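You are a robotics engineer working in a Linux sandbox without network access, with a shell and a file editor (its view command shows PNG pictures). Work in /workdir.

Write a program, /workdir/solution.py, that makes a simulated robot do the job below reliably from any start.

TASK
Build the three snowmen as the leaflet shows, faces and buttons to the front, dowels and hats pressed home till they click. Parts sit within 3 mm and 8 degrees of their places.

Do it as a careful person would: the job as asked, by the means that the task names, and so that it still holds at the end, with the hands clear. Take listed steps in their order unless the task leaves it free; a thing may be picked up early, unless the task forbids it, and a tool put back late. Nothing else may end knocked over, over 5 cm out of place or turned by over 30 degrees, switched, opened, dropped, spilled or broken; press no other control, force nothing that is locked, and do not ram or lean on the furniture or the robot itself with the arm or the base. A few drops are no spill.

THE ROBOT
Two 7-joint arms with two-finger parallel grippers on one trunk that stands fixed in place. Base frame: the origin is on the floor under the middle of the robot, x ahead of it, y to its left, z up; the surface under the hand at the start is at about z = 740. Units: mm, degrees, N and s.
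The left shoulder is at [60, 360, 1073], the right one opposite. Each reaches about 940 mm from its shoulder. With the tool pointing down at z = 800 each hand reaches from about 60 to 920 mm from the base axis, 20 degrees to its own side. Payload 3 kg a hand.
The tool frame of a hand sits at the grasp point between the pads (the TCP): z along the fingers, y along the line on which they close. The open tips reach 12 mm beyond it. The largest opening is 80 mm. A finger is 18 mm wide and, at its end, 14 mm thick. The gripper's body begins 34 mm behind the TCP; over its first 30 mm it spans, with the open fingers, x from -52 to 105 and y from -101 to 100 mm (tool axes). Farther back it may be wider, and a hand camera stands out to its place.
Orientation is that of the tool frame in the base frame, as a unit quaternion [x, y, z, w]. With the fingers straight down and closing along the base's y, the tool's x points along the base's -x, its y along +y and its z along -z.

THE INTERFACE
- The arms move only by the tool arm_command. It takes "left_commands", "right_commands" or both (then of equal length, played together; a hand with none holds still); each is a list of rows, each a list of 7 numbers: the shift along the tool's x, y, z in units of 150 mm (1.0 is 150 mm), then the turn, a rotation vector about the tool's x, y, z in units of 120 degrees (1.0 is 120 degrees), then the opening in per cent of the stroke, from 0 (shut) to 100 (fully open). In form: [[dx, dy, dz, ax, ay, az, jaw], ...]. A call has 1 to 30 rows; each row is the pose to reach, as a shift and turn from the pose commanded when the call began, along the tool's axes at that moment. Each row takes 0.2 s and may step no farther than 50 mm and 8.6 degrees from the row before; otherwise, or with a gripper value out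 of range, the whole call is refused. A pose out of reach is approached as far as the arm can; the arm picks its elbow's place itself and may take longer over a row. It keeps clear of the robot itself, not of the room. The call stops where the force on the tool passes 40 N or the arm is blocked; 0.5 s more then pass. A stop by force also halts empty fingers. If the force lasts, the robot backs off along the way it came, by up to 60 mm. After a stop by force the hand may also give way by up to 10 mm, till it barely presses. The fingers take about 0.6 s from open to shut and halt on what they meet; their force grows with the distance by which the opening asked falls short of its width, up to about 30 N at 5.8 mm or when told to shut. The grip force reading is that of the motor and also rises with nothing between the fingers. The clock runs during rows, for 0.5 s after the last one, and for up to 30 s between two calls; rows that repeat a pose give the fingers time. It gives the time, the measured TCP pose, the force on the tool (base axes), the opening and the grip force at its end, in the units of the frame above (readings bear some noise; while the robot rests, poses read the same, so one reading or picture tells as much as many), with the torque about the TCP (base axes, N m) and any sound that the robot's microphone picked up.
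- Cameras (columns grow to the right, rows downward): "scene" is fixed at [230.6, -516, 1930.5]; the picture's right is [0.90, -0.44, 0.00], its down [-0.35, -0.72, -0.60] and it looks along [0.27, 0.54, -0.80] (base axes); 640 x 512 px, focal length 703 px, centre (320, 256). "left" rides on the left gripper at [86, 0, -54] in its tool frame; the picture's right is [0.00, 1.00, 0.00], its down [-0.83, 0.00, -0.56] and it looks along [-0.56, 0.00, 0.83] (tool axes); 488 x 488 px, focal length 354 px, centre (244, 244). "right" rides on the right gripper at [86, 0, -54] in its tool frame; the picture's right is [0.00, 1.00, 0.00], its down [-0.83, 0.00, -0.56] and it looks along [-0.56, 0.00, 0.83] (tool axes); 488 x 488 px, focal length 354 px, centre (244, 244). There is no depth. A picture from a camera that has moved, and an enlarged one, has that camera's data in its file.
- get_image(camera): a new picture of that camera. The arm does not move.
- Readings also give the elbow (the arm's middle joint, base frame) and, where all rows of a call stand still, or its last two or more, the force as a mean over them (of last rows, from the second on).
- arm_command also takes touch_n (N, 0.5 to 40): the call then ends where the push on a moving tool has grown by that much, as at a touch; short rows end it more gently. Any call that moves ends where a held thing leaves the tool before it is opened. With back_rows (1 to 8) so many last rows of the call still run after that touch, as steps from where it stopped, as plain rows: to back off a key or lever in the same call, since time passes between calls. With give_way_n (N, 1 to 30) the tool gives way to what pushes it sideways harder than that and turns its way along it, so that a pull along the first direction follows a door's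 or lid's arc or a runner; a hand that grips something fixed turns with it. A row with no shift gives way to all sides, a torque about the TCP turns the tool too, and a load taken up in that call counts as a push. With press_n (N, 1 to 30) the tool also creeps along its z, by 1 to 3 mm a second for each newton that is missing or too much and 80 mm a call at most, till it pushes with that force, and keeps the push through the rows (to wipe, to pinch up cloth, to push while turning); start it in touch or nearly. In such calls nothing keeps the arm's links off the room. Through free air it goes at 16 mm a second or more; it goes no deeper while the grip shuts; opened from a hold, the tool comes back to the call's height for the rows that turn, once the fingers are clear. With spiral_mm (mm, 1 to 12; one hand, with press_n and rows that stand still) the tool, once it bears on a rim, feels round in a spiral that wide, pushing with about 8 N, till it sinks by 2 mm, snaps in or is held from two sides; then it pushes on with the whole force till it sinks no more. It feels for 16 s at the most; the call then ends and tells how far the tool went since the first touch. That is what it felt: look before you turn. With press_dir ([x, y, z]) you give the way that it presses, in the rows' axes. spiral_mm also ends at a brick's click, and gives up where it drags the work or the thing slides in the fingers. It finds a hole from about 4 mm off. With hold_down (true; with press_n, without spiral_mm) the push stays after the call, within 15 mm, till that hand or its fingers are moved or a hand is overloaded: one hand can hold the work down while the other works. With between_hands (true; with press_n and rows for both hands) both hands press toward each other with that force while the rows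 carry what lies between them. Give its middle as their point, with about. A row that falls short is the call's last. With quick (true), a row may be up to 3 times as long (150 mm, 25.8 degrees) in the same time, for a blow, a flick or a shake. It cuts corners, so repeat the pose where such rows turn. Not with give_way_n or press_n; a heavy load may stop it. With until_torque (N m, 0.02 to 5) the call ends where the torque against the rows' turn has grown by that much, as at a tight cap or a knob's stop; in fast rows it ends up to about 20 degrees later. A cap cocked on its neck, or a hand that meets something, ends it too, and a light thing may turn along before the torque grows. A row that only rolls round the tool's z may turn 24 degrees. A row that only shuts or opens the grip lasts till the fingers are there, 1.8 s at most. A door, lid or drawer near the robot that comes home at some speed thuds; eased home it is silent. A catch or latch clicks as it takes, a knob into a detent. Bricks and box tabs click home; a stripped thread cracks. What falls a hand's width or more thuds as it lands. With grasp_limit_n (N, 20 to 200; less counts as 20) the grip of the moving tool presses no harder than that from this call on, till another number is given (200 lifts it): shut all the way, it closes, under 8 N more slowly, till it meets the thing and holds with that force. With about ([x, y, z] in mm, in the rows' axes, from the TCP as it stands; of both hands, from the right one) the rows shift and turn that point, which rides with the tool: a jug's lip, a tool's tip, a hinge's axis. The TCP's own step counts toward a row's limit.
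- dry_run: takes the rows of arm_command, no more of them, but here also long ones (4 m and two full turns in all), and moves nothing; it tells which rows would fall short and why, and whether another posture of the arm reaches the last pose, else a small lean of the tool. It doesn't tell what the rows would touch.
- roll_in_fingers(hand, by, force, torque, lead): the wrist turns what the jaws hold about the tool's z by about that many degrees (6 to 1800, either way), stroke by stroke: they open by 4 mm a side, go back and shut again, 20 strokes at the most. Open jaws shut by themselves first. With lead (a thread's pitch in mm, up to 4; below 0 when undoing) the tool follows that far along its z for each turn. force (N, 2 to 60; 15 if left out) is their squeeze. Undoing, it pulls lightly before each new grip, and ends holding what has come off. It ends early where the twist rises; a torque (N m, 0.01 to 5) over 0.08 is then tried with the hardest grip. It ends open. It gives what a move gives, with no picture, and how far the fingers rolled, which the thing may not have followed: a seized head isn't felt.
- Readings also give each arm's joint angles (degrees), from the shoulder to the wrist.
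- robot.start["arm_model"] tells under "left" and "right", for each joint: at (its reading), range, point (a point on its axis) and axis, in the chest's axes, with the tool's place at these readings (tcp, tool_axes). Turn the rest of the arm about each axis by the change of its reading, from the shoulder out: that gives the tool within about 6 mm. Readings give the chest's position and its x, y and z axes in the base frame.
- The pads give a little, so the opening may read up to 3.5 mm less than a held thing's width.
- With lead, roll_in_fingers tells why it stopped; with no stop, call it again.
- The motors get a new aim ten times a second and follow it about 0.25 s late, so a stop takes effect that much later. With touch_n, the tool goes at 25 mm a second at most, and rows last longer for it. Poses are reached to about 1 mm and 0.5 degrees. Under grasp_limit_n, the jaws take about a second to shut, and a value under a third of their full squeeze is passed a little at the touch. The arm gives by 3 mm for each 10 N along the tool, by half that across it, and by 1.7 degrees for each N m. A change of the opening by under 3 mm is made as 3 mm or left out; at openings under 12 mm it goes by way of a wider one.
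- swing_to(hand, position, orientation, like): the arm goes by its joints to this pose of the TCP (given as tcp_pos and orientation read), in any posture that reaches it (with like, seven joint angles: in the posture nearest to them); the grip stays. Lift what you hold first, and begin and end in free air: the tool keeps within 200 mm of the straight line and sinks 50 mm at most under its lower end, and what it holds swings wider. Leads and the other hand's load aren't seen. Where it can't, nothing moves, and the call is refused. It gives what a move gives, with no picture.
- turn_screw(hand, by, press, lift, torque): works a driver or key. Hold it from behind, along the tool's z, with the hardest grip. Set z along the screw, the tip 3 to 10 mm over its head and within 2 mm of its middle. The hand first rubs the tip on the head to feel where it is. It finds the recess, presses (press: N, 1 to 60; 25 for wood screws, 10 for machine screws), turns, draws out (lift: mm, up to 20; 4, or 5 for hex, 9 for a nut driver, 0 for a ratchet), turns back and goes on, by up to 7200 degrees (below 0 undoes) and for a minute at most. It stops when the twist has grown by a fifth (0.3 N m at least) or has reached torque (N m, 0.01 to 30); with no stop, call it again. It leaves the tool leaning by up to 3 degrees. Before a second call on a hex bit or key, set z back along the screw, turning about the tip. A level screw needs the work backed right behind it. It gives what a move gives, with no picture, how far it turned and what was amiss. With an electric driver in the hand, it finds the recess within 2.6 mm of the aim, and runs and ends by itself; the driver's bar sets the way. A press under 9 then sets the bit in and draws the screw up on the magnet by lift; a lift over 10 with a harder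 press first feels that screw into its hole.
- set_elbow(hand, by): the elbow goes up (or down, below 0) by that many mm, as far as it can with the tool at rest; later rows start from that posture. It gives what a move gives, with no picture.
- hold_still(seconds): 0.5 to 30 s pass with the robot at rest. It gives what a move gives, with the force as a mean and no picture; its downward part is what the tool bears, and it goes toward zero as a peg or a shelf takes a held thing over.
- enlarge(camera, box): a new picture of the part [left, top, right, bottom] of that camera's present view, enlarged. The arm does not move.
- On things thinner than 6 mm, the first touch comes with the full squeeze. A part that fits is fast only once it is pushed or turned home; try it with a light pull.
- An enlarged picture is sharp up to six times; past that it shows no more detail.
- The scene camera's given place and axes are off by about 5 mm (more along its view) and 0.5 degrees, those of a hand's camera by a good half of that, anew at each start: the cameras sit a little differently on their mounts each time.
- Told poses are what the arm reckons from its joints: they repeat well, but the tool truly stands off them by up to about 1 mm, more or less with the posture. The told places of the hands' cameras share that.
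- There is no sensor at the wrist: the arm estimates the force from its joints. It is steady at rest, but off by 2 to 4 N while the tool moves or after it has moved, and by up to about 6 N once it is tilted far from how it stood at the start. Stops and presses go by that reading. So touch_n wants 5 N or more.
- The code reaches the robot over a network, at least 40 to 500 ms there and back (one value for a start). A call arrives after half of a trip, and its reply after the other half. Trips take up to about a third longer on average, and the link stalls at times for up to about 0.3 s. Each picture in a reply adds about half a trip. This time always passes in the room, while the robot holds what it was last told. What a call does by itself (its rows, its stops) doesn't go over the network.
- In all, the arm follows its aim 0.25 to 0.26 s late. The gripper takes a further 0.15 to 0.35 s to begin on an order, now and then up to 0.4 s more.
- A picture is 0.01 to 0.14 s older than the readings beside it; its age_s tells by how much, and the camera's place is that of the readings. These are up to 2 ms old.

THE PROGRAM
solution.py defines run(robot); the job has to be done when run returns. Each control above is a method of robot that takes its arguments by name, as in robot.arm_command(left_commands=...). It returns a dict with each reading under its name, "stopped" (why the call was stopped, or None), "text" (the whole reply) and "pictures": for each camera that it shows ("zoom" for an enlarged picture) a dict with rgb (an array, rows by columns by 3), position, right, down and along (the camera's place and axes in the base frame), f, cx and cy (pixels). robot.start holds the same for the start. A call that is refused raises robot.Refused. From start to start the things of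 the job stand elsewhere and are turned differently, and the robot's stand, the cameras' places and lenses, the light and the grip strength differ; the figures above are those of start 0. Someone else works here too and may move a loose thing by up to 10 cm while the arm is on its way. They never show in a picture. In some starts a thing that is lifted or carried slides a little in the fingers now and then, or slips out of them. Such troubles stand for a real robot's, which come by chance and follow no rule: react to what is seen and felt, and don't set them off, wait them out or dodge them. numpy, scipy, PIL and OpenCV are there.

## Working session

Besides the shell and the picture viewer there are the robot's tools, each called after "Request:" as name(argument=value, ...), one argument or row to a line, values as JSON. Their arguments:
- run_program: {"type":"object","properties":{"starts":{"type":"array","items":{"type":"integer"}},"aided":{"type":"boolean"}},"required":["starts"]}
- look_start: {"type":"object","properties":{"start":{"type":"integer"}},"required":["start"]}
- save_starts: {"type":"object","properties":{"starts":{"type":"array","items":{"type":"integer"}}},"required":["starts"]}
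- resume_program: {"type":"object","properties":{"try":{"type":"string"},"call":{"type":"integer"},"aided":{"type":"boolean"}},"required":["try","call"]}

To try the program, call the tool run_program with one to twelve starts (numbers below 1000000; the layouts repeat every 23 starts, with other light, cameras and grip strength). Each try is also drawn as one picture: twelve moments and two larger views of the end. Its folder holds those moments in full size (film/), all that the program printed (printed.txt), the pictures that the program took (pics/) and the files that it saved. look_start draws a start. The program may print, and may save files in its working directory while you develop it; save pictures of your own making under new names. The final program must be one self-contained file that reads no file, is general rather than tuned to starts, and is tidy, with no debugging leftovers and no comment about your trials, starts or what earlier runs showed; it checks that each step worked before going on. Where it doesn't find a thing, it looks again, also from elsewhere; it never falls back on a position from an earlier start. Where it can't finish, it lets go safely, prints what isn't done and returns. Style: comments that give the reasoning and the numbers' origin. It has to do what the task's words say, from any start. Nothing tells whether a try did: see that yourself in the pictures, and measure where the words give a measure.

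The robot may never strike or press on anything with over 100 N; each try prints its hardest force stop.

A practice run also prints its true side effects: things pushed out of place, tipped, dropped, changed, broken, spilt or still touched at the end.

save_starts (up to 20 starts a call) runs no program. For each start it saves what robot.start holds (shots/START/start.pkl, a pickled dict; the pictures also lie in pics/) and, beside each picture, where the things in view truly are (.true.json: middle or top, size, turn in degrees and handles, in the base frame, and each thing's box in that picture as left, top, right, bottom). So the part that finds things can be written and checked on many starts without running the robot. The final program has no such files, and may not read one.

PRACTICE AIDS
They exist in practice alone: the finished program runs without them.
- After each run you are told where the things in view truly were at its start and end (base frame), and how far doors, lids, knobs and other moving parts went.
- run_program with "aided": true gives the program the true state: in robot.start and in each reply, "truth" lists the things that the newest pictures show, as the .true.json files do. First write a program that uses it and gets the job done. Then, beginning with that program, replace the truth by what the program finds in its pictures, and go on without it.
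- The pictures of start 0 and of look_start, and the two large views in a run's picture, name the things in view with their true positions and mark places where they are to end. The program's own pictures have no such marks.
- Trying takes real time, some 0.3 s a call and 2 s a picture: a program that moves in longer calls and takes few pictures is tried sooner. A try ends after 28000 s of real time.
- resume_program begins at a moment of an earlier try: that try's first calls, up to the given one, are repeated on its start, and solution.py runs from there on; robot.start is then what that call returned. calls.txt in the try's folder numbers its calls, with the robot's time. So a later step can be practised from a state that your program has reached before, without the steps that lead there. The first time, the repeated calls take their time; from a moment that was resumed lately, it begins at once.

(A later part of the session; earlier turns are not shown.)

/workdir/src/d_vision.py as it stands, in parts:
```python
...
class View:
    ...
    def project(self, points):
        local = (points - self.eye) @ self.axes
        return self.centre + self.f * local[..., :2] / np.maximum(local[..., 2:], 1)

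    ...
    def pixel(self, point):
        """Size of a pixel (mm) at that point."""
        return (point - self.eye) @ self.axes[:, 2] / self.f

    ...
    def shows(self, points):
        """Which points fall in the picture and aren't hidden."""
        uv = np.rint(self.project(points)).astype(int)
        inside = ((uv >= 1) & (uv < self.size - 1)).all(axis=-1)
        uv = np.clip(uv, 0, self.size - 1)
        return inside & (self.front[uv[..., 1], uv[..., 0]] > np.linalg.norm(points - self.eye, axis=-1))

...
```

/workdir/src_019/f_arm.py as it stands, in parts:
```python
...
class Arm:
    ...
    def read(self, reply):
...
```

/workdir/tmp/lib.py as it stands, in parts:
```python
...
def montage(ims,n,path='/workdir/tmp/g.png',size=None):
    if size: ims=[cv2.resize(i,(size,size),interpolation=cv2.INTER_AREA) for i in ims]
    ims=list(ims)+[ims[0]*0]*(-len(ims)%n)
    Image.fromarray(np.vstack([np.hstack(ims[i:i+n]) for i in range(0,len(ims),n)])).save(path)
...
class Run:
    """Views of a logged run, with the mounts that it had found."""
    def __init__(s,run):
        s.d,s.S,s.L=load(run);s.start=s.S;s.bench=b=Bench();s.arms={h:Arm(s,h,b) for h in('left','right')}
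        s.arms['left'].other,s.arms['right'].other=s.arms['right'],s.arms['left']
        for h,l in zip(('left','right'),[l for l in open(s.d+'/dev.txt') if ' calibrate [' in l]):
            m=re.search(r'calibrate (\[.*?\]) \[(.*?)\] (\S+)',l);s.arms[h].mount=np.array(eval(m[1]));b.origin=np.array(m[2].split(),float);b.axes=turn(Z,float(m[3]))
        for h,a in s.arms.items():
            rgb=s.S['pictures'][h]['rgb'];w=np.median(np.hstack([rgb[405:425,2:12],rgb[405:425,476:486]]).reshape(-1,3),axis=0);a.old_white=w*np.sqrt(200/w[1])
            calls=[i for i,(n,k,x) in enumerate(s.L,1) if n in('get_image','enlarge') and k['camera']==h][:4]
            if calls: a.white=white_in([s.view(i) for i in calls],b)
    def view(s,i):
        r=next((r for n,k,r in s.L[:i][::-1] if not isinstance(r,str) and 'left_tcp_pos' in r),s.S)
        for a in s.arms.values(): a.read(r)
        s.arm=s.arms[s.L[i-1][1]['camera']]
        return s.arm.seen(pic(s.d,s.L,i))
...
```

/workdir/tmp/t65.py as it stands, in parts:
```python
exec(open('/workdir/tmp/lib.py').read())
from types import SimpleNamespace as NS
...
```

Request:
run_program(
  starts=[79,72,74,1021,1007,1115,81,82,83,84,85,86],
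  aided=true,
)

```text
start 79: the program ran to its end; ended at 1138 s after 687 calls; force stops 0; side effects: none; picture: runs/026_start79/film.png
truly, at the start (base frame, mm): red buttoned ball middle [717.0, 504.0, 774.0], turned -3.0 degrees; red buttoned belly middle [550.0, 362.0, 769.0], turned 102.0 degrees; red scarf ring middle [795.0, 176.0, 760.0], turned -90.0 degrees; red cheeked head middle [829.0, 648.0, 756.0], turned 72.0 degrees; green buttoned ball middle [546.0, 231.0, 770.0], turned -9.0 degrees; green buttoned belly middle [810.0, 525.0, 766.0], turned 38.0 degrees; green scarf ring middle [795.0, 106.0, 760.0], turned -90.0 degrees; green cheeked head middle [735.0, 393.0, 763.0], turned 20.0 degrees; blue buttoned ball middle [800.0, 386.0, 767.0], turned -136.0 degrees; blue buttoned belly middle [674.0, 647.0, 755.0], turned 5.0 degrees; blue scarf ring middle [795.0, 246.0, 760.0], turned -90.0 degrees; blue cheeked head middle [658.0, 361.0, 761.0], turned 170.0 degrees; red tipped dowel middle [795.0, -144.0, 830.0], turned -90.0 degrees; red banded hat middle [665.0, -184.0, 762.0], turned -90.0 degrees; green tipped dowel middle [795.0, -204.0, 822.0], turned -90.0 degrees; green banded hat middle [645.0, -56.0, 761.0], turned 151.0 degrees
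truly, at the end (base frame, mm): red buttoned ball middle [649.0, 262.0, 794.0], turned -90.0 degrees; red buttoned belly middle [649.0, 261.0, 839.0], turned -89.0 degrees; red scarf ring middle [649.0, 261.0, 863.0], turned -59.0 degrees; red cheeked head middle [643.0, 261.0, 883.0], turned -90.0 degrees; green buttoned ball middle [650.0, 172.0, 790.0], turned -88.0 degrees; green buttoned belly middle [649.0, 171.0, 828.0], turned -90.0 degrees; green scarf ring middle [649.0, 172.0, 850.0], turned -55.0 degrees; green cheeked head middle [644.0, 172.0, 868.0], turned -90.0 degrees; blue buttoned ball middle [650.0, 88.0, 787.0], turned -90.0 degrees; blue buttoned belly middle [650.0, 88.0, 819.0], turned -90.0 degrees; blue scarf ring middle [650.0, 88.0, 837.0], turned -108.0 degrees; blue cheeked head middle [645.0, 88.0, 854.0], turned -92.0 degrees; red banded hat middle [648.0, 261.0, 913.0], turned -118.0 degrees; green banded hat middle [650.0, 172.0, 894.0], turned -154.0 degrees; blue banded hat middle [650.0, 89.0, 877.0], turned -87.0 degrees; stock room door middle [685.0, -618.0, 999.0], turned to 92.0 degrees (shut 0.0, open 100.0)
truly, parts that move: stock room door turns from 0 (shut) to 100 (open) degrees: 92 at the start, 92 to 92 on the way, 92 at the end
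The green belly: it sits 0.0 mm high and 11 degrees turned
While looking for the blue belly: no free way for the arm
The blue scarf: it did not come up with the hand
The green hat: the snowman leans
The green hat: the snowman leans
The blue hat: the snowman leans
All three snowmen are built.

start 72: the program ran to its end; ended at 1118 s after 648 calls; force stops 0; side effects: none; picture: runs/026_start72/film.png
truly, at the start (base frame, mm): red buttoned ball middle [770.0, 456.0, 774.0], turned -77.0 degrees; red buttoned belly middle [422.0, 260.0, 760.0], turned -85.0 degrees; red scarf ring middle [745.0, 126.0, 760.0], turned -90.0 degrees; red cheeked head middle [712.0, 594.0, 756.0], turned 159.0 degrees; green buttoned ball middle [497.0, 152.0, 770.0], turned 23.0 degrees; green buttoned belly middle [627.0, 406.0, 766.0], turned -168.0 degrees; green scarf ring middle [745.0, 56.0, 760.0], turned -90.0 degrees; green cheeked head middle [686.0, 302.0, 763.0], turned -50.0 degrees; blue buttoned ball middle [769.0, 285.0, 767.0], turned -172.0 degrees; blue buttoned belly middle [769.0, 390.0, 764.0], turned -168.0 degrees; blue scarf ring middle [745.0, 196.0, 760.0], turned -90.0 degrees; blue cheeked head middle [532.0, 343.0, 761.0], turned -109.0 degrees; red tipped dowel middle [745.0, -194.0, 830.0], turned -90.0 degrees; red banded hat middle [615.0, -234.0, 762.0], turned -90.0 degrees; green tipped dowel middle [745.0, -254.0, 822.0], turned -90.0 degrees; green banded hat middle [575.0, -105.0, 761.0], turned 140.0 degrees
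truly, at the end (base frame, mm): red buttoned ball middle [599.0, 212.0, 794.0], turned -90.0 degrees; red buttoned belly middle [600.0, 211.0, 839.0], turned -92.0 degrees; red scarf ring middle [600.0, 211.0, 863.0], turned -128.0 degrees; red cheeked head middle [595.0, 211.0, 883.0], turned -90.0 degrees; green buttoned ball middle [600.0, 121.0, 790.0], turned -90.0 degrees; green buttoned belly middle [600.0, 121.0, 828.0], turned -90.0 degrees; green scarf ring middle [600.0, 120.0, 850.0], turned -60.0 degrees; green cheeked head middle [595.0, 121.0, 868.0], turned -89.0 degrees; blue buttoned ball middle [600.0, 39.0, 787.0], turned -91.0 degrees; blue buttoned belly middle [600.0, 38.0, 819.0], turned -90.0 degrees; blue scarf ring middle [601.0, 38.0, 837.0], turned -119.0 degrees; blue cheeked head middle [594.0, 38.0, 854.0], turned -89.0 degrees; red banded hat middle [600.0, 211.0, 913.0], turned -8.0 degrees; green banded hat middle [600.0, 120.0, 894.0], turned 167.0 degrees; blue banded hat middle [600.0, 37.0, 877.0], turned -83.0 degrees; stock room door middle [635.0, -668.0, 999.0], turned to 92.0 degrees (shut 0.0, open 100.0)
truly, parts that move: stock room door turns from 0 (shut) to 100 (open) degrees: 92 at the start, 92 to 92 on the way, 92 at the end
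The red scarf: it did not come up with the hand
The red hat: the snowman leans
The blue hat: the snowman leans
All three snowmen are built.

start 74: the program ran to its end; ended at 1268 s after 680 calls; force stops 0; side effects: none; picture: runs/026_start74/film.png
truly, at the start (base frame, mm): red buttoned ball middle [684.0, 644.0, 765.0], turned 71.0 degrees; red buttoned belly middle [560.0, 343.0, 769.0], turned 173.0 degrees; red scarf ring middle [795.0, 176.0, 760.0], turned -90.0 degrees; red cheeked head middle [723.0, 537.0, 765.0], turned -114.0 degrees; green buttoned ball middle [612.0, 545.0, 770.0], turned -91.0 degrees; green buttoned belly middle [778.0, 391.0, 766.0], turned 0.0 degrees; green scarf ring middle [795.0, 106.0, 760.0], turned -90.0 degrees; green cheeked head middle [753.0, 452.0, 763.0], turned -139.0 degrees; blue buttoned ball middle [844.0, 383.0, 767.0], turned -102.0 degrees; blue scarf ring middle [795.0, 246.0, 760.0], turned -90.0 degrees; blue cheeked head middle [548.0, 445.0, 761.0], turned -62.0 degrees; red tipped dowel middle [795.0, -144.0, 830.0], turned -90.0 degrees; red banded hat middle [665.0, -184.0, 762.0], turned -90.0 degrees; green tipped dowel middle [795.0, -204.0, 822.0], turned -90.0 degrees; green banded hat middle [645.0, -34.0, 761.0], turned -90.0 degrees; blue tipped dowel middle [795.0, -84.0, 814.0], turned -90.0 degrees
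truly, at the end (base frame, mm): red buttoned ball middle [651.0, 261.0, 794.0], turned -89.0 degrees; red buttoned belly middle [650.0, 261.0, 839.0], turned -90.0 degrees; red scarf ring middle [650.0, 261.0, 863.0], turned -124.0 degrees; red cheeked head middle [644.0, 261.0, 883.0], turned -89.0 degrees; green buttoned ball middle [651.0, 172.0, 790.0], turned -90.0 degrees; green buttoned belly middle [651.0, 171.0, 828.0], turned -90.0 degrees; green scarf ring middle [651.0, 171.0, 850.0], turned -52.0 degrees; green cheeked head middle [646.0, 171.0, 868.0], turned -89.0 degrees; blue buttoned ball middle [651.0, 89.0, 787.0], turned -90.0 degrees; blue buttoned belly middle [651.0, 89.0, 819.0], turned -88.0 degrees; blue scarf ring middle [651.0, 88.0, 837.0], turned -115.0 degrees; blue cheeked head middle [646.0, 88.0, 854.0], turned -90.0 degrees; red banded hat middle [650.0, 261.0, 913.0], turned -9.0 degrees; green tipped dowel middle [651.0, 171.0, 823.0], turned -67.0 degrees; green banded hat middle [650.0, 171.0, 894.0], turned -44.0 degrees; blue tipped dowel middle [651.0, 89.0, 815.0], turned -128.0 degrees
truly, parts that move: stock room door lever turns from 0 (shut) to 40 (open) degrees: -0 at the start, -0 to -0 on the way, -0 at the end
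The blue dowel: stopped (right hand): the held thing left the tool; the commanded pose is now the measured one
All three snowmen are built.

start 1021: the program ran to its end; ended at 1063 s after 652 calls; force stops 0; side effects: none; picture: runs/026_start1021/film.png
truly, at the start (base frame, mm): red buttoned ball middle [700.0, 443.0, 774.0], turned -138.0 degrees; red buttoned belly middle [495.0, 131.0, 760.0], turned -137.0 degrees; red scarf ring middle [795.0, 126.0, 760.0], turned -90.0 degrees; red cheeked head middle [688.0, 345.0, 765.0], turned 175.0 degrees; green buttoned ball middle [545.0, 224.0, 770.0], turned 46.0 degrees; green buttoned belly middle [830.0, 539.0, 766.0], turned 50.0 degrees; green scarf ring middle [795.0, 56.0, 760.0], turned -90.0 degrees; green cheeked head middle [792.0, 612.0, 754.0], turned -127.0 degrees; blue buttoned ball middle [781.0, 343.0, 767.0], turned 54.0 degrees; blue buttoned belly middle [783.0, 407.0, 764.0], turned 85.0 degrees; blue scarf ring middle [795.0, 196.0, 760.0], turned -90.0 degrees; blue cheeked head middle [563.0, 494.0, 761.0], turned -53.0 degrees; red tipped dowel middle [795.0, -194.0, 830.0], turned -90.0 degrees; red banded hat middle [645.0, -220.0, 762.0], turned 42.0 degrees; green tipped dowel middle [795.0, -254.0, 822.0], turned -90.0 degrees; green banded hat middle [645.0, -84.0, 761.0], turned -90.0 degrees
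truly, at the end (base frame, mm): red buttoned ball middle [651.0, 211.0, 794.0], turned -90.0 degrees; red buttoned belly middle [651.0, 211.0, 839.0], turned -90.0 degrees; red scarf ring middle [651.0, 211.0, 863.0], turned -117.0 degrees; red cheeked head middle [645.0, 211.0, 883.0], turned -91.0 degrees; green buttoned ball middle [651.0, 121.0, 790.0], turned -91.0 degrees; green buttoned belly middle [651.0, 121.0, 828.0], turned -90.0 degrees; green scarf ring middle [650.0, 121.0, 850.0], turned -116.0 degrees; green cheeked head middle [645.0, 121.0, 868.0], turned -90.0 degrees; blue buttoned ball middle [650.0, 38.0, 787.0], turned -90.0 degrees; blue buttoned belly middle [650.0, 38.0, 819.0], turned -90.0 degrees; blue scarf ring middle [650.0, 38.0, 837.0], turned -110.0 degrees; blue cheeked head middle [645.0, 39.0, 854.0], turned -91.0 degrees; red banded hat middle [650.0, 210.0, 913.0], turned 119.0 degrees; green banded hat middle [650.0, 121.0, 894.0], turned -45.0 degrees; blue banded hat middle [650.0, 39.0, 877.0], turned -64.0 degrees; stock room door middle [685.0, -668.0, 999.0], turned to 92.0 degrees (shut 0.0, open 100.0)
truly, parts that move: stock room door turns from 0 (shut) to 100 (open) degrees: 92 at the start, 92 to 92 on the way, 92 at the end
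The blue hat: the snowman leans
All three snowmen are built.

start 1007: the program ran to its end; ended at 1116 s after 705 calls; force stops 0; side effects: none; picture: runs/026_start1007/film.png
truly, at the start (base frame, mm): red buttoned ball middle [640.0, 588.0, 774.0], turned 75.0 degrees; red buttoned belly middle [487.0, 214.0, 769.0], turned 7.0 degrees; red scarf ring middle [745.0, 176.0, 760.0], turned -90.0 degrees; red cheeked head middle [727.0, 469.0, 765.0], turned 169.0 degrees; green buttoned ball middle [588.0, 511.0, 770.0], turned 7.0 degrees; green buttoned belly middle [763.0, 575.0, 766.0], turned -4.0 degrees; green scarf ring middle [745.0, 106.0, 760.0], turned -90.0 degrees; green cheeked head middle [654.0, 353.0, 763.0], turned 50.0 degrees; blue buttoned ball middle [650.0, 442.0, 767.0], turned 74.0 degrees; blue buttoned belly middle [728.0, 650.0, 755.0], turned 102.0 degrees; blue scarf ring middle [745.0, 246.0, 760.0], turned -90.0 degrees; blue cheeked head middle [401.0, 569.0, 752.0], turned 170.0 degrees; red tipped dowel middle [745.0, -144.0, 830.0], turned -90.0 degrees; red banded hat middle [615.0, -184.0, 762.0], turned -90.0 degrees; green tipped dowel middle [745.0, -204.0, 822.0], turned -90.0 degrees; green banded hat middle [603.0, -25.0, 761.0], turned 1.0 degrees
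truly, at the end (base frame, mm): red buttoned ball middle [600.0, 262.0, 794.0], turned -88.0 degrees; red buttoned belly middle [600.0, 261.0, 839.0], turned -89.0 degrees; red cheeked head middle [594.0, 261.0, 883.0], turned -90.0 degrees; green buttoned ball middle [600.0, 172.0, 790.0], turned -88.0 degrees; green buttoned belly middle [601.0, 171.0, 828.0], turned -90.0 degrees; green scarf ring middle [601.0, 171.0, 850.0], turned -60.0 degrees; green cheeked head middle [596.0, 171.0, 868.0], turned -90.0 degrees; blue buttoned ball middle [601.0, 88.0, 787.0], turned -90.0 degrees; blue buttoned belly middle [600.0, 88.0, 819.0], turned -90.0 degrees; blue scarf ring middle [601.0, 88.0, 837.0], turned -111.0 degrees; blue cheeked head middle [595.0, 88.0, 854.0], turned -90.0 degrees; red banded hat middle [599.0, 262.0, 913.0], turned -103.0 degrees; green banded hat middle [601.0, 171.0, 894.0], turned 34.0 degrees; blue banded hat middle [600.0, 89.0, 877.0], turned -64.0 degrees; stock room door lever middle [347.0, -608.0, 1021.0], turned to -0.0 degrees (shut 0.0, open 40.0); stock room door middle [635.0, -618.0, 999.0], turned to 92.0 degrees (shut 0.0, open 100.0)
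truly, parts that move: stock room door lever turns from 0 (shut) to 40 (open) degrees: -0 at the start, -0 to -0 on the way, -0 at the end; stock room door turns from 0 (shut) to 100 (open) degrees: 92 at the start, 92 to 92 on the way, 92 at the end
The blue ball: stopped (left hand): the held thing left the tool; the commanded pose is now the measured one
The green belly: it did not come up with the hand
The green belly: it sits 0.0 mm high and 11 degrees turned
The blue hat: the snowman leans
All three snowmen are built.

start 1115: the program ran to its end; ended at 1006 s after 663 calls; force stops 0; side effects: none; picture: runs/026_start1115/film.png
truly, at the start (base frame, mm): red buttoned ball middle [610.0, 592.0, 765.0], turned 171.0 degrees; red buttoned belly middle [587.0, 398.0, 769.0], turned 98.0 degrees; red scarf ring middle [745.0, 126.0, 760.0], turned -90.0 degrees; red cheeked head middle [746.0, 417.0, 765.0], turned -50.0 degrees; green buttoned ball middle [499.0, 318.0, 770.0], turned 86.0 degrees; green buttoned belly middle [678.0, 319.0, 766.0], turned -40.0 degrees; green scarf ring middle [745.0, 56.0, 760.0], turned -90.0 degrees; green cheeked head middle [661.0, 418.0, 763.0], turned 9.0 degrees; blue buttoned ball middle [797.0, 335.0, 767.0], turned 29.0 degrees; blue buttoned belly middle [709.0, 627.0, 756.0], turned 53.0 degrees; blue scarf ring middle [745.0, 196.0, 760.0], turned -90.0 degrees; blue cheeked head middle [541.0, 508.0, 761.0], turned 5.0 degrees; red tipped dowel middle [745.0, -194.0, 830.0], turned -90.0 degrees; red banded hat middle [615.0, -234.0, 762.0], turned -90.0 degrees; green tipped dowel middle [745.0, -254.0, 822.0], turned -90.0 degrees; green banded hat middle [581.0, -90.0, 761.0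], turned 115.0 degrees
truly, at the end (base frame, mm): red buttoned ball middle [600.0, 211.0, 794.0], turned -90.0 degrees; red buttoned belly middle [600.0, 211.0, 839.0], turned -89.0 degrees; red scarf ring middle [600.0, 211.0, 863.0], turned -124.0 degrees; red cheeked head middle [594.0, 211.0, 883.0], turned -90.0 degrees; green buttoned ball middle [600.0, 121.0, 790.0], turned -90.0 degrees; green buttoned belly middle [600.0, 121.0, 828.0], turned -89.0 degrees; green scarf ring middle [600.0, 121.0, 850.0], turned -65.0 degrees; green cheeked head middle [594.0, 121.0, 868.0], turned -90.0 degrees; blue buttoned ball middle [600.0, 38.0, 787.0], turned -90.0 degrees; blue buttoned belly middle [600.0, 37.0, 819.0], turned -90.0 degrees; blue scarf ring middle [600.0, 37.0, 837.0], turned -111.0 degrees; blue cheeked head middle [594.0, 37.0, 854.0], turned -90.0 degrees; red banded hat middle [599.0, 211.0, 913.0], turned -11.0 degrees; green tipped dowel middle [600.0, 121.0, 823.0], turned -75.0 degrees; green banded hat middle [599.0, 120.0, 894.0], turned 162.0 degrees; blue tipped dowel middle [600.0, 37.0, 815.0], turned -74.0 degrees
truly, parts that move: stock room door turns from 0 (shut) to 100 (open) degrees: 92 at the start, 92 to 92 on the way, 92 at the end
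All three snowmen are built.

start 81: the program ran to its end; ended at 1276 s after 825 calls; force stops 0; side effects: none; picture: runs/026_start81/film.png
truly, at the start (base frame, mm): red buttoned ball middle [699.0, 557.0, 774.0], turned 63.0 degrees; red buttoned belly middle [551.0, 261.0, 769.0], turned -95.0 degrees; red scarf ring middle [795.0, 126.0, 760.0], turned -90.0 degrees; red cheeked head middle [803.0, 630.0, 755.0], turned 71.0 degrees; green buttoned ball middle [613.0, 466.0, 770.0], turned -50.0 degrees; green buttoned belly middle [799.0, 486.0, 766.0], turned -98.0 degrees; green scarf ring middle [795.0, 56.0, 760.0], turned -90.0 degrees; green cheeked head middle [846.0, 299.0, 763.0], turned 127.0 degrees; blue buttoned ball middle [783.0, 275.0, 767.0], turned 7.0 degrees; blue buttoned belly middle [686.0, 435.0, 764.0], turned -5.0 degrees; blue scarf ring middle [795.0, 196.0, 760.0], turned -90.0 degrees; blue cheeked head middle [573.0, 328.0, 761.0], turned -52.0 degrees; red tipped dowel middle [795.0, -194.0, 830.0], turned -90.0 degrees; red banded hat middle [665.0, -234.0, 762.0], turned -90.0 degrees; green tipped dowel middle [795.0, -254.0, 822.0], turned -90.0 degrees; green banded hat middle [645.0, -84.0, 761.0], turned -90.0 degrees
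truly, at the end (base frame, mm): red buttoned ball middle [650.0, 210.0, 794.0], turned -90.0 degrees; red buttoned belly middle [650.0, 210.0, 839.0], turned -91.0 degrees; red scarf ring middle [650.0, 210.0, 863.0], turned -126.0 degrees; red cheeked head middle [644.0, 210.0, 883.0], turned -90.0 degrees; green buttoned ball middle [650.0, 120.0, 790.0], turned -90.0 degrees; green buttoned belly middle [650.0, 120.0, 828.0], turned -90.0 degrees; green scarf ring middle [650.0, 120.0, 850.0], turned -114.0 degrees; green cheeked head middle [644.0, 120.0, 868.0], turned -90.0 degrees; blue buttoned ball middle [650.0, 37.0, 787.0], turned -89.0 degrees; blue buttoned belly middle [649.0, 38.0, 819.0], turned -90.0 degrees; blue scarf ring middle [650.0, 38.0, 837.0], turned -122.0 degrees; blue cheeked head middle [644.0, 38.0, 854.0], turned -91.0 degrees; red banded hat middle [650.0, 210.0, 913.0], turned -32.0 degrees; green tipped dowel middle [650.0, 120.0, 823.0], turned -68.0 degrees; green banded hat middle [649.0, 120.0, 894.0], turned -51.0 degrees; blue tipped dowel middle [650.0, 38.0, 815.0], turned -87.0 degrees
The red head: it is no longer where it was
The red hat: the snowman leans
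All three snowmen are built.

start 82: the program ran to its end; ended at 1114 s after 636 calls; force stops 0; side effects: none; picture: runs/026_start82/film.png
truly, at the start (base frame, mm): red buttoned ball middle [710.0, 557.0, 774.0], turned -26.0 degrees; red buttoned belly middle [398.0, 323.0, 760.0], turned -125.0 degrees; red scarf ring middle [795.0, 126.0, 760.0], turned -90.0 degrees; red cheeked head middle [796.0, 417.0, 765.0], turned -50.0 degrees; green buttoned ball middle [559.0, 198.0, 770.0], turned -109.0 degrees; green buttoned belly middle [804.0, 544.0, 766.0], turned -81.0 degrees; green scarf ring middle [795.0, 56.0, 760.0], turned -90.0 degrees; green cheeked head middle [881.0, 334.0, 753.0], turned 81.0 degrees; blue buttoned ball middle [765.0, 332.0, 767.0], turned 33.0 degrees; blue buttoned belly middle [661.0, 417.0, 764.0], turned 153.0 degrees; blue scarf ring middle [795.0, 196.0, 760.0], turned -90.0 degrees; blue cheeked head middle [567.0, 494.0, 761.0], turned -25.0 degrees; red tipped dowel middle [795.0, -194.0, 830.0], turned -90.0 degrees; red banded hat middle [652.0, -232.0, 762.0], turned -36.0 degrees; green tipped dowel middle [795.0, -254.0, 822.0], turned -90.0 degrees; green banded hat middle [645.0, -84.0, 761.0], turned -90.0 degrees
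truly, at the end (base frame, mm): red buttoned ball middle [651.0, 212.0, 794.0], turned -89.0 degrees; red buttoned belly middle [651.0, 212.0, 839.0], turned -90.0 degrees; red cheeked head middle [645.0, 212.0, 883.0], turned -90.0 degrees; green buttoned ball middle [651.0, 122.0, 790.0], turned -90.0 degrees; green buttoned belly middle [651.0, 122.0, 828.0], turned -91.0 degrees; green scarf ring middle [650.0, 121.0, 850.0], turned -118.0 degrees; green cheeked head middle [645.0, 121.0, 868.0], turned -94.0 degrees; blue buttoned ball middle [651.0, 39.0, 787.0], turned -90.0 degrees; blue buttoned belly middle [651.0, 39.0, 819.0], turned -90.0 degrees; blue scarf ring middle [651.0, 39.0, 837.0], turned -90.0 degrees; blue cheeked head middle [646.0, 39.0, 854.0], turned -89.0 degrees; red banded hat middle [650.0, 211.0, 913.0], turned 21.0 degrees; green banded hat middle [650.0, 120.0, 894.0], turned -52.0 degrees; blue banded hat middle [651.0, 39.0, 877.0], turned -83.0 degrees; stock room door middle [685.0, -668.0, 999.0], turned to 92.0 degrees (shut 0.0, open 100.0)
truly, parts that move: stock room door turns from 0 (shut) to 100 (open) degrees: 92 at the start, 92 to 92 on the way, 92 at the end
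The green belly: it sits 0.0 mm high and 9 degrees turned
The blue hat: the snowman leans
All three snowmen are built.

start 83: the program ran to its end; ended at 1008 s after 654 calls; force stops 0; side effects: none; picture: runs/026_start83/film.png
truly, at the start (base frame, mm): red buttoned ball middle [703.0, 584.0, 774.0], turned 132.0 degrees; red buttoned belly middle [475.0, 183.0, 760.0], turned -111.0 degrees; red scarf ring middle [795.0, 176.0, 760.0], turned -90.0 degrees; red cheeked head middle [770.0, 446.0, 765.0], turned 18.0 degrees; green buttoned ball middle [536.0, 359.0, 770.0], turned -47.0 degrees; green buttoned belly middle [822.0, 575.0, 766.0], turned 50.0 degrees; green scarf ring middle [795.0, 106.0, 760.0], turned -90.0 degrees; green cheeked head middle [702.0, 364.0, 763.0], turned 139.0 degrees; blue buttoned ball middle [781.0, 340.0, 767.0], turned 150.0 degrees; blue buttoned belly middle [875.0, 391.0, 756.0], turned 145.0 degrees; blue scarf ring middle [795.0, 246.0, 760.0], turned -90.0 degrees; blue cheeked head middle [623.0, 388.0, 761.0], turned 60.0 degrees; red tipped dowel middle [795.0, -144.0, 830.0], turned -90.0 degrees; red banded hat middle [665.0, -184.0, 762.0], turned -90.0 degrees; green tipped dowel middle [795.0, -204.0, 822.0], turned -90.0 degrees; green banded hat middle [655.0, -40.0, 761.0], turned 101.0 degrees
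truly, at the end (base frame, mm): red buttoned ball middle [651.0, 260.0, 794.0], turned -91.0 degrees; red buttoned belly middle [651.0, 260.0, 839.0], turned -90.0 degrees; red scarf ring middle [651.0, 260.0, 863.0], turned -124.0 degrees; red cheeked head middle [645.0, 260.0, 883.0], turned -90.0 degrees; green buttoned ball middle [650.0, 170.0, 790.0], turned -91.0 degrees; green buttoned belly middle [651.0, 170.0, 828.0], turned -90.0 degrees; green scarf ring middle [650.0, 170.0, 850.0], turned -54.0 degrees; green cheeked head middle [645.0, 170.0, 868.0], turned -90.0 degrees; blue buttoned ball middle [650.0, 87.0, 787.0], turned -90.0 degrees; blue buttoned belly middle [650.0, 87.0, 819.0], turned -91.0 degrees; blue scarf ring middle [650.0, 87.0, 837.0], turned -82.0 degrees; blue cheeked head middle [644.0, 88.0, 854.0], turned -90.0 degrees; red banded hat middle [650.0, 260.0, 913.0], turned -12.0 degrees; green tipped dowel middle [650.0, 171.0, 823.0], turned -78.0 degrees; green banded hat middle [650.0, 171.0, 894.0], turned 148.0 degrees; blue tipped dowel middle [650.0, 87.0, 816.0], turned -64.0 degrees
All three snowmen are built.

start 84: the program ran to its end; ended at 1449 s after 735 calls; force stops 0; side effects: none; picture: runs/026_start84/film.png
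truly, at the start (base frame, mm): red buttoned ball middle [660.0, 506.0, 774.0], turned -52.0 degrees; red buttoned belly middle [553.0, 418.0, 769.0], turned -21.0 degrees; red scarf ring middle [745.0, 126.0, 760.0], turned -90.0 degrees; red cheeked head middle [705.0, 591.0, 756.0], turned -23.0 degrees; green buttoned ball middle [405.0, 497.0, 761.0], turned 48.0 degrees; green buttoned belly middle [611.0, 602.0, 757.0], turned 116.0 degrees; green scarf ring middle [745.0, 56.0, 760.0], turned -90.0 degrees; green cheeked head middle [742.0, 494.0, 763.0], turned 39.0 degrees; blue buttoned ball middle [711.0, 412.0, 767.0], turned 60.0 degrees; blue buttoned belly middle [828.0, 290.0, 756.0], turned 156.0 degrees; blue scarf ring middle [745.0, 196.0, 760.0], turned -90.0 degrees; blue cheeked head middle [572.0, 526.0, 761.0], turned -117.0 degrees; red tipped dowel middle [745.0, -194.0, 830.0], turned -90.0 degrees; red banded hat middle [601.0, -241.0, 762.0], turned 22.0 degrees; green tipped dowel middle [745.0, -254.0, 822.0], turned -90.0 degrees; green banded hat middle [595.0, -84.0, 761.0], turned -90.0 degrees
truly, at the end (base frame, mm): red buttoned ball middle [599.0, 210.0, 794.0], turned -90.0 degrees; red buttoned belly middle [599.0, 210.0, 839.0], turned -90.0 degrees; red scarf ring middle [599.0, 210.0, 863.0], turned -121.0 degrees; red cheeked head middle [593.0, 210.0, 883.0], turned -90.0 degrees; green buttoned ball middle [600.0, 120.0, 790.0], turned -90.0 degrees; green buttoned belly middle [600.0, 120.0, 828.0], turned -90.0 degrees; green scarf ring middle [600.0, 120.0, 850.0], turned -62.0 degrees; green cheeked head middle [594.0, 120.0, 868.0], turned -89.0 degrees; blue buttoned ball middle [600.0, 37.0, 787.0],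 turned -88.0 degrees; blue buttoned belly middle [600.0, 37.0, 819.0], turned -90.0 degrees; blue scarf ring middle [600.0, 38.0, 837.0], turned -116.0 degrees; blue cheeked head middle [595.0, 37.0, 854.0], turned -89.0 degrees; red banded hat middle [599.0, 210.0, 913.0], turned 97.0 degrees; green banded hat middle [599.0, 120.0, 894.0], turned -58.0 degrees; blue banded hat middle [599.0, 38.0, 877.0], turned 7.0 degrees; stock room door middle [635.0, -668.0, 999.0], turned to 92.0 degrees (shut 0.0, open 100.0)
truly, parts that move: stock room door turns from 0 (shut) to 100 (open) degrees: 92 at the start, 92 to 92 on the way, 92 at the end
The red hat: the snowman leans
The green hat: the snowman leans
The blue hat: the snowman leans
All three snowmen are built.

start 85: the program ran to its end; ended at 1194 s after 720 calls; force stops 0; side effects: none; picture: runs/026_start85/film.png
truly, at the start (base frame, mm): red buttoned ball middle [695.0, 561.0, 774.0], turned 125.0 degrees; red buttoned belly middle [458.0, 384.0, 760.0], turned 20.0 degrees; red scarf ring middle [795.0, 176.0, 760.0], turned -90.0 degrees; red cheeked head middle [802.0, 579.0, 765.0], turned 142.0 degrees; green buttoned ball middle [546.0, 491.0, 770.0], turned -11.0 degrees; green buttoned belly middle [810.0, 321.0, 766.0], turned 177.0 degrees; green scarf ring middle [795.0, 106.0, 760.0], turned -90.0 degrees; green cheeked head middle [758.0, 463.0, 763.0], turned 75.0 degrees; blue buttoned ball middle [768.0, 375.0, 767.0], turned 180.0 degrees; blue buttoned belly middle [683.0, 467.0, 764.0], turned -32.0 degrees; blue scarf ring middle [795.0, 246.0, 760.0], turned -90.0 degrees; blue cheeked head middle [575.0, 308.0, 761.0], turned 33.0 degrees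; red tipped dowel middle [795.0, -144.0, 830.0], turned -90.0 degrees; red banded hat middle [665.0, -184.0, 762.0], turned -90.0 degrees; green tipped dowel middle [795.0, -204.0, 822.0], turned -90.0 degrees; green banded hat middle [645.0, -34.0, 761.0], turned -90.0 degrees
truly, at the end (base frame, mm): red buttoned ball middle [650.0, 261.0, 794.0], turned -90.0 degrees; red buttoned belly middle [650.0, 261.0, 839.0], turned -90.0 degrees; red scarf ring middle [650.0, 261.0, 863.0], turned -124.0 degrees; red cheeked head middle [645.0, 262.0, 883.0], turned -91.0 degrees; green buttoned ball middle [650.0, 171.0, 790.0], turned -90.0 degrees; green buttoned belly middle [650.0, 171.0, 828.0], turned -90.0 degrees; green scarf ring middle [650.0, 171.0, 850.0], turned -62.0 degrees; green cheeked head middle [645.0, 170.0, 868.0], turned -90.0 degrees; blue buttoned ball middle [650.0, 88.0, 787.0], turned -90.0 degrees; blue buttoned belly middle [650.0, 88.0, 819.0], turned -89.0 degrees; blue scarf ring middle [650.0, 88.0, 837.0], turned -84.0 degrees; blue cheeked head middle [645.0, 88.0, 854.0], turned -90.0 degrees; red banded hat middle [650.0, 262.0, 913.0], turned -109.0 degrees; green banded hat middle [651.0, 170.0, 894.0], turned -42.0 degrees; blue banded hat middle [651.0, 89.0, 877.0], turned -121.0 degrees; stock room door middle [685.0, -618.0, 999.0], turned to 92.0 degrees (shut 0.0, open 100.0)
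truly, parts that move: stock room door turns from 0 (shut) to 100 (open) degrees: 92 at the start, 92 to 92 on the way, 92 at the end
The blue ball is not to be found.
The blue hat: the snowman leans
All three snowmen are built.

start 86: the program ran to its end; ended at 1234 s after 668 calls; force stops 0; side effects: none; picture: runs/026_start86/film.png
truly, at the start (base frame, mm): red buttoned ball middle [734.0, 612.0, 767.0], turned 3.0 degrees; red buttoned belly middle [619.0, 415.0, 769.0], turned 179.0 degrees; red scarf ring middle [795.0, 126.0, 760.0], turned -90.0 degrees; red cheeked head middle [789.0, 421.0, 765.0], turned 123.0 degrees; green buttoned ball middle [497.0, 235.0, 761.0], turned 56.0 degrees; green buttoned belly middle [836.0, 517.0, 766.0], turned -91.0 degrees; green scarf ring middle [795.0, 56.0, 760.0], turned -90.0 degrees; green cheeked head middle [698.0, 496.0, 763.0], turned 88.0 degrees; blue buttoned ball middle [781.0, 295.0, 767.0], turned 132.0 degrees; blue buttoned belly middle [672.0, 314.0, 764.0], turned 164.0 degrees; blue scarf ring middle [795.0, 196.0, 760.0], turned -90.0 degrees; blue cheeked head middle [593.0, 335.0, 761.0], turned 18.0 degrees; red tipped dowel middle [795.0, -194.0, 830.0], turned -90.0 degrees; red banded hat middle [665.0, -234.0, 762.0], turned -90.0 degrees; green tipped dowel middle [795.0, -254.0, 822.0], turned -90.0 degrees; green banded hat middle [645.0, -84.0, 761.0], turned -90.0 degrees
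truly, at the end (base frame, mm): red buttoned ball middle [650.0, 210.0, 794.0], turned -90.0 degrees; red buttoned belly middle [649.0, 211.0, 839.0], turned -90.0 degrees; red scarf ring middle [650.0, 211.0, 863.0], turned -124.0 degrees; red cheeked head middle [644.0, 212.0, 883.0], turned -91.0 degrees; green buttoned ball middle [650.0, 121.0, 790.0], turned -91.0 degrees; green buttoned belly middle [650.0, 120.0, 828.0], turned -90.0 degrees; green scarf ring middle [649.0, 120.0, 850.0], turned -119.0 degrees; green cheeked head middle [644.0, 121.0, 868.0], turned -91.0 degrees; blue buttoned ball middle [650.0, 38.0, 787.0], turned -92.0 degrees; blue buttoned belly middle [650.0, 37.0, 819.0], turned -91.0 degrees; blue scarf ring middle [649.0, 38.0, 837.0], turned -93.0 degrees; blue cheeked head middle [644.0, 38.0, 854.0], turned -90.0 degrees; red banded hat middle [649.0, 212.0, 913.0], turned -38.0 degrees; green banded hat middle [649.0, 122.0, 894.0], turned -52.0 degrees; blue banded hat middle [650.0, 38.0, 877.0], turned -59.0 degrees; stock room door middle [685.0, -668.0, 999.0], turned to 92.0 degrees (shut 0.0, open 100.0)
truly, parts that move: stock room door turns from 0 (shut) to 100 (open) degrees: 92 at the start, 92 to 92 on the way, 92 at the end
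The red ball: it is no longer where it was
The red hat: the snowman leans
The green hat: the snowman leans
All three snowmen are built.
```

View /workdir/runs/026_start79/film.png

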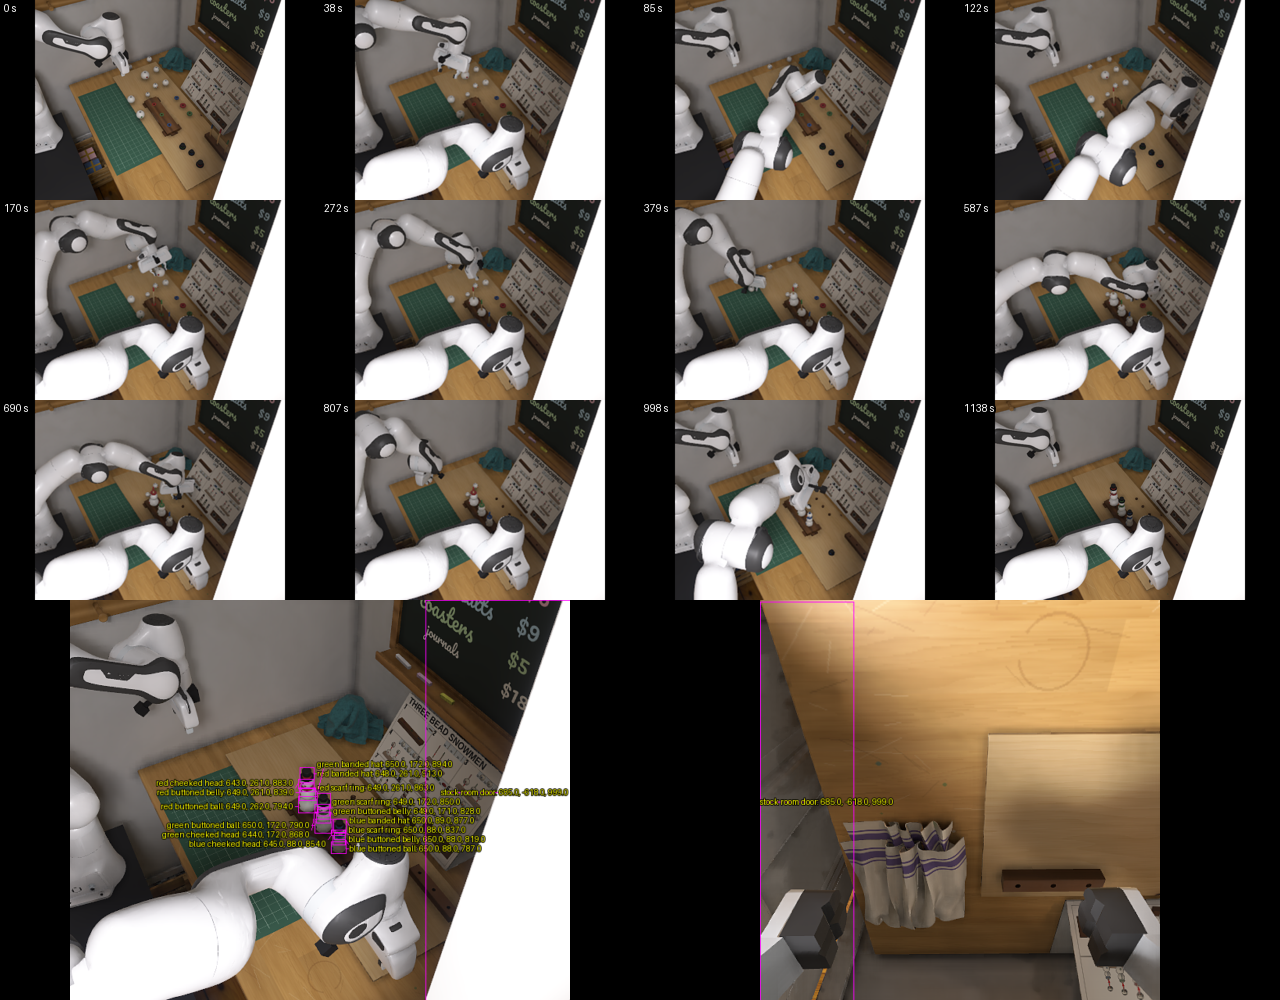

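```bash
cd /workdir; grep -n "blue ball\|survey\|examine" runs/026_start85/dev.txt | sed 's/  */ /g' | cut -c1-330 | sed -n 1,50p
```

```text
2:[12-16] t21 survey red ball[44, 386, 775]; green ball[-104, 317, 771]; green ball[-192, 210, 762]; red head[148, 400, 766]; blue belly[102, 290, 764]; blue head[-78, 138, 761]; blue belly[33, 293, 764]; blue head[115, 205, 762]
3:[16-18] t23 survey red ball[45, 387, 775]; green ball[-104, 317, 771]; green ball[-192, 210, 762]; red head[149, 401, 766]; blue belly[103, 290, 764]; blue head[-78, 138, 761]; blue belly[33, 293, 764]; blue head[115, 205, 762]; blue ball[160, 147, 767]
4:[18-20] t25 survey red ball[45, 387, 775]; green ball[-104, 317, 771]; green ball[-192, 210, 762]; red head[149, 401, 766]; blue belly[102, 289, 764]; blue head[-79, 139, 761]; blue belly[33, 293, 764]; blue head[115, 205, 762]; blue ball[159, 146, 767]; red scarf[144, 2, 760]; green scarf[144, -68, 760]; blue scarf[144, 72, 7
5:[20-22] t28 survey red ball[45, 387, 775]; green ball[-104, 315, 771]; green ball[-191, 209, 762]; red head[149, 401, 766]; blue belly[102, 289, 764]; blue head[-78, 138, 761]; blue belly[33, 293, 764]; blue head[115, 205, 762]; blue ball[159, 146, 767]; red scarf[144, 2, 760]; green scarf[144, -68, 760]; blue scarf[144, 72, 7
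7:[36-38] t50 survey red ball[47, 386, 775]; green ball[-103, 315, 771]; green ball[-190, 209, 762]; red head[151, 400, 766]; blue belly[103, 288, 764]; blue head[-77, 138, 761]; blue belly[34, 292, 764]; blue head[116, 204, 762]; blue ball[159, 145, 767]; red scarf[145, 2, 760]; green scarf[145, -68, 760]; blue scarf[144, 71, 7
8:[38-38] t50 examine red dowel [ 796.4 -143.9 892. ] tilt 0.3 yaw 90.0 | T [795.0, -144.0, 830.0] 0 -90.0
20:[56-59] t82 examine green dowel [ 797.9 -206.7 873.9] tilt 0.8 yaw 90.0 | T [795.0, -204.0, 822.0] 0 -90.0
32:[77-77] t112 examine blue dowel [796. -83.8 856.9] tilt 0.3 yaw 90.0
44:[94-112] t167 examine red ball [695.3 560.7 774. ] tilt 0.0 yaw 124.5 | T [695.0, 561.0, 774.0] 0 125.0
55:[132-135] t211 examine green ball [546.1 492.3 770.2] tilt 0.0 yaw -11.5 | T [546.0, 491.0, 770.0] 0 -11.0
67:[157-161] t260 examine green belly [811.5 320.2 766. ] tilt 0.0 yaw 177.0 | T [810.0, 321.0, 766.0] 0 177.0
68:[161-175] t280 examine red head?~ [799.8 574.9 766.1] tilt 0.0 yaw 90.0 | T [802.0, 579.0, 765.0] 0 142.0
76:[187-191] t307 examine red head [489. 515. 756.2] tilt 0.0 yaw 120.0 | T [493.0, 518.0, 756.0] 0 119.0
77:[191-193] t310 survey green ball[-190, 211, 762]; red head[-160, 341, 756]; blue belly[103, 288, 764]; blue head[-78, 139, 761]; blue belly[34, 292, 764]; blue head[116, 204, 762]; green belly[161, 145, 766]; red scarf[145, 2, 760]; green scarf[145, -69, 760]; blue scarf[144, 71, 760]; green hat[-5, -209, 766]; blue hat[14, -
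78:[193-195] t312 survey green ball[-191, 211, 762]; red head[-160, 341, 756]; blue belly[103, 288, 764]; blue head[-78, 139, 761]; blue belly[34, 292, 764]; blue head[116, 204, 762]; green belly[161, 145, 766]; red scarf[145, 2, 760]; green scarf[145, -69, 760]; blue scarf[144, 71, 760]; green hat[-5, -209, 766]; blue hat[14, -
79:[195-197] t314 survey green ball[-189, 211, 762]; red head[-160, 341, 756]; blue belly[104, 289, 764]; blue head[-78, 139, 761]; blue belly[34, 292, 764]; blue head[116, 204, 762]; green belly[161, 145, 766]; red scarf[145, 2, 760]; green scarf[145, -69, 760]; blue scarf[144, 71, 760]; green hat[-5, -209, 766]; blue hat[14, -
80:[197-199] t317 survey green ball[-189, 211, 762]; red head[-160, 341, 756]; blue belly[104, 289, 764]; blue head[-78, 139, 761]; blue belly[34, 292, 764]; blue head[116, 204, 762]; green belly[161, 145, 766]; red scarf[145, 2, 760]; green scarf[145, -69, 760]; blue scarf[144, 71, 760]; green hat[-5, -209, 766]; blue hat[14, -
81:[199-201] t319 survey green ball[-191, 209, 762]; red head[-160, 341, 756]; blue belly[104, 289, 764]; blue head[-78, 138, 762]; blue belly[34, 292, 764]; blue head[116, 204, 762]; green belly[161, 145, 766]; red scarf[145, 2, 760]; green scarf[145, -69, 760]; blue scarf[144, 71, 760]; green hat[-5, -209, 766]; blue hat[14, -
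82:[201-203] t322 survey green ball[-191, 209, 762]; red head[-160, 341, 756]; blue belly[104, 289, 764]; blue head[-78, 138, 762]; blue belly[34, 292, 764]; blue head[116, 204, 762]; green belly[161, 145, 766]; red scarf[145, 2, 760]; green scarf[145, -69, 760]; blue scarf[144, 71, 760]; green hat[-5, -209, 766]; blue hat[14, -
83:[203-205] t326 survey green ball[-191, 209, 762]; red head[-160, 341, 756]; blue belly[104, 288, 764]; blue head[-78, 138, 762]; blue belly[35, 292, 764]; blue head[116, 204, 762]; red scarf[145, 2, 760]; green scarf[145, -69, 760]; blue scarf[144, 71, 760]; green hat[-5, -209, 766]; blue hat[14, -286, 764]; red hat[15, -359,
84:[205-207] t328 survey green ball[-191, 209, 762]; red head[-160, 341, 756]; blue belly[104, 288, 764]; blue head[-78, 138, 762]; blue belly[35, 292, 764]; blue head[116, 204, 762]; red scarf[145, 1, 760]; green scarf[144, -69, 760]; blue scarf[145, 70, 760]; green hat[-5, -209, 766]; blue hat[14, -286, 764]; red hat[15, -359,
85:[207-210] t333 examine green belly [749.4 299. 766.1] tilt 0.0 yaw 176.5 | T [748.0, 300.0, 766.0] 0 176.0
86:[210-215] t338 survey green ball[-191, 209, 762]; red head[-160, 341, 756]; blue belly[104, 288, 764]; blue head[-78, 138, 762]; blue belly[35, 292, 764]; blue head[116, 204, 762]; red scarf[145, 1, 760]; green scarf[144, -69, 760]; blue scarf[145, 70, 760]; green hat[-5, -209, 766]; blue hat[14, -286, 764]; red hat[15, -359,
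87:[215-217] t341 survey green ball[-191, 209, 762]; red head[-160, 341, 756]; blue belly[104, 288, 764]; blue head[-78, 138, 762]; blue belly[35, 292, 764]; blue head[116, 204, 762]; red scarf[144, 0, 760]; green scarf[144, -70, 760]; blue scarf[145, 70, 760]; green hat[-6, -209, 766]; blue hat[14, -286, 764]; red hat[15, -359,
88:[217-223] t352 survey green ball[-191, 209, 762]; red head[-160, 341, 756]; blue belly[104, 288, 764]; blue head[-78, 138, 762]; blue belly[35, 292, 764]; blue head[116, 204, 762]; red scarf[144, 0, 760]; green scarf[144, -70, 760]; blue scarf[145, 70, 760]; green hat[-6, -209, 766]; blue hat[14, -286, 764]; red hat[15, -359,
89:[223-225] t355 survey green ball[-191, 209, 762]; red head[-160, 341, 756]; blue belly[104, 288, 764]; blue head[-78, 138, 762]; blue belly[35, 292, 764]; blue head[116, 204, 762]; red scarf[144, 0, 760]; green scarf[144, -67, 760]; blue scarf[145, 70, 760]; green hat[-7, -207, 766]; blue hat[14, -282, 764]; red hat[14, -358,
90:[225-227] t357 survey green ball[-191, 209, 762]; red head[-160, 341, 756]; blue belly[104, 288, 764]; blue head[-78, 138, 762]; blue belly[35, 292, 764]; blue head[116, 204, 762]; red scarf[144, 0, 760]; green scarf[144, -67, 760]; blue scarf[145, 70, 760]; green hat[-7, -207, 766]; blue hat[14, -282, 764]; red hat[14, -358,
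91:[227-231] t362 survey green ball[-191, 209, 762]; red head[-160, 341, 756]; blue belly[104, 288, 764]; blue head[-78, 138, 762]; blue belly[35, 292, 764]; blue head[116, 204, 762]; red scarf[144, 0, 760]; green scarf[144, -67, 760]; blue scarf[145, 70, 760]; green hat[-7, -207, 766]; blue hat[14, -282, 764]; red hat[14, -358,
92:[231-245] t384 examine green head [753.8 464.3 763.5] tilt 0.0 yaw 76.5 | T [758.0, 463.0, 763.0] 0 75.0
93:[245-251] t395 examine blue belly [683.3 467.5 763.4] tilt 0.0 yaw -32.0 | T [683.0, 467.0, 764.0] 0 -32.0
94:[251-255] t402 examine red belly [458.4 383.8 760.2] tilt 180.0 yaw -159.7 | T [458.0, 384.0, 760.0] 180 20.0
95:[255-268] t424 examine blue head [572.3 312.7 761.4] tilt 0.0 yaw 33.0 | T [575.0, 308.0, 761.0] 0 33.0
96:[268-276] t435 examine green head?~ [766.6 376.2 761.6] tilt 0.0 yaw 90.0 | T [758.0, 463.0, 763.0] 0 75.0 removed
97:[157-276] t435 build blue ball False
98:[276-279] t440 survey red belly[-191, 210, 760]; red head[-160, 341, 756]; green head[104, 289, 763]; blue head[-78, 138, 761]; blue belly[32, 289, 763]; red scarf[146, 2, 760]; green scarf[145, -68, 760]; blue scarf[145, 71, 760]; blue hat[15, -276, 764]; green belly[99, 124, 766]; blue ball[119, 200, 767]; blue head[37, 82,
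99:[279-281] t443 examine blue ball [768.5 374. 766.6] tilt 0.0 yaw -180.0 | T [768.0, 375.0, 767.0] 0 180.0
100:[281-290] t460 grasp blue ball left on_its_seat cost 10 [-45, 45, 0] hold [0.1 0. 6.1] w 37.3/39.0
106:[301-303] t488 release blue ball [650.7 88.3 786.7] tilt 0.3 yaw -89.7 | T [651.0, 89.0, 787.0] 0 -90.0
108:[303-307] t493 inspect blue ball [650.9 88.4 787.4] tilt 0.0 yaw -90.0 | T [651.0, 89.0, 787.0] 0 -90.0 high 0.0 None
109:[276-307] t493 build blue ball True
118:[326-335] t541 examine red belly [470.4 394.3 762. ] tilt 90.0 yaw -74.1 | T [469.0, 394.0, 762.0] 90 15.0
142:[386-389] t634 inspect blue ball [650.9 88.4 787.4] tilt 0.0 yaw -90.0 | T [651.0, 89.0, 787.0] 0 -90.0 high 0.0 None
143:[386-389] t634 build blue ball True
156:[414-420] t690 examine red scarf [795. 175.8 760. ] tilt 0.0 yaw 90.0 | T [795.0, 176.0, 760.0] 0 -90.0 removed
170:[446-452] t739 examine green scarf [794.6 107.2 760. ] tilt 0.0 yaw 90.0 | T [795.0, 106.0, 760.0] 0 -90.0 removed
185:[478-484] t788 examine blue scarf [795.5 244.9 760. ] tilt 0.0 yaw 90.0 | T [795.0, 246.0, 760.0] 0 -90.0 removed
217:[545-547] t899 survey blue hat[15, -276, 764]; green hat[-5, -209, 766]; blue head[-77, 138, 761]
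218:[547-564] t925 examine blue head [572.6 312.9 761.6] tilt 0.0 yaw 33.5 | T [575.0, 308.0, 761.0] 0 33.0
231:[589-596] t980 examine blue hat? [ 666.8 -101.6 764.1] tilt 0.0 yaw 90.0 removed
232:[596-600] t988 survey green hat[-5, -209, 766]; blue hat[14, -283, 764]
```

```bash
cd /workdir && cat > tmp/t66.py <<'EOF'
exec(open('/workdir/tmp/lib.py').read())
run=Run('026_start85');P=np.array([768,375,767.]);ims=[]
print(run.arms['left'].white)
calls=[i for i,(n,k,x) in enumerate(run.L,1) if n in('get_image','enlarge') and k['camera']=='left' and (i<24 or 190<i<282)]
for i in calls:
    v=run.view(i)
    if not v.shows(P[None])[0]: continue
    u=v.project(P).astype(int);h=int(34/v.pixel(P))
    def crop(a): return cv2.resize(cv2.getRectSubPix(a,(2*h,2*h),tuple(map(float,u))),(130,130))
    a=crop(np.clip(v.rgb,0,255).astype(np.uint8));b=crop(np.repeat((255*v.share['white']).astype(np.uint8)[...,None],3,2))
    cv2.putText(a,str(i),(2,12),0,.45,(255,255,0));ims+=[a,b]
montage(ims,8)
EOF
python3 tmp/t66.py
```

```text
[211.52 200.   176.2 ]
```

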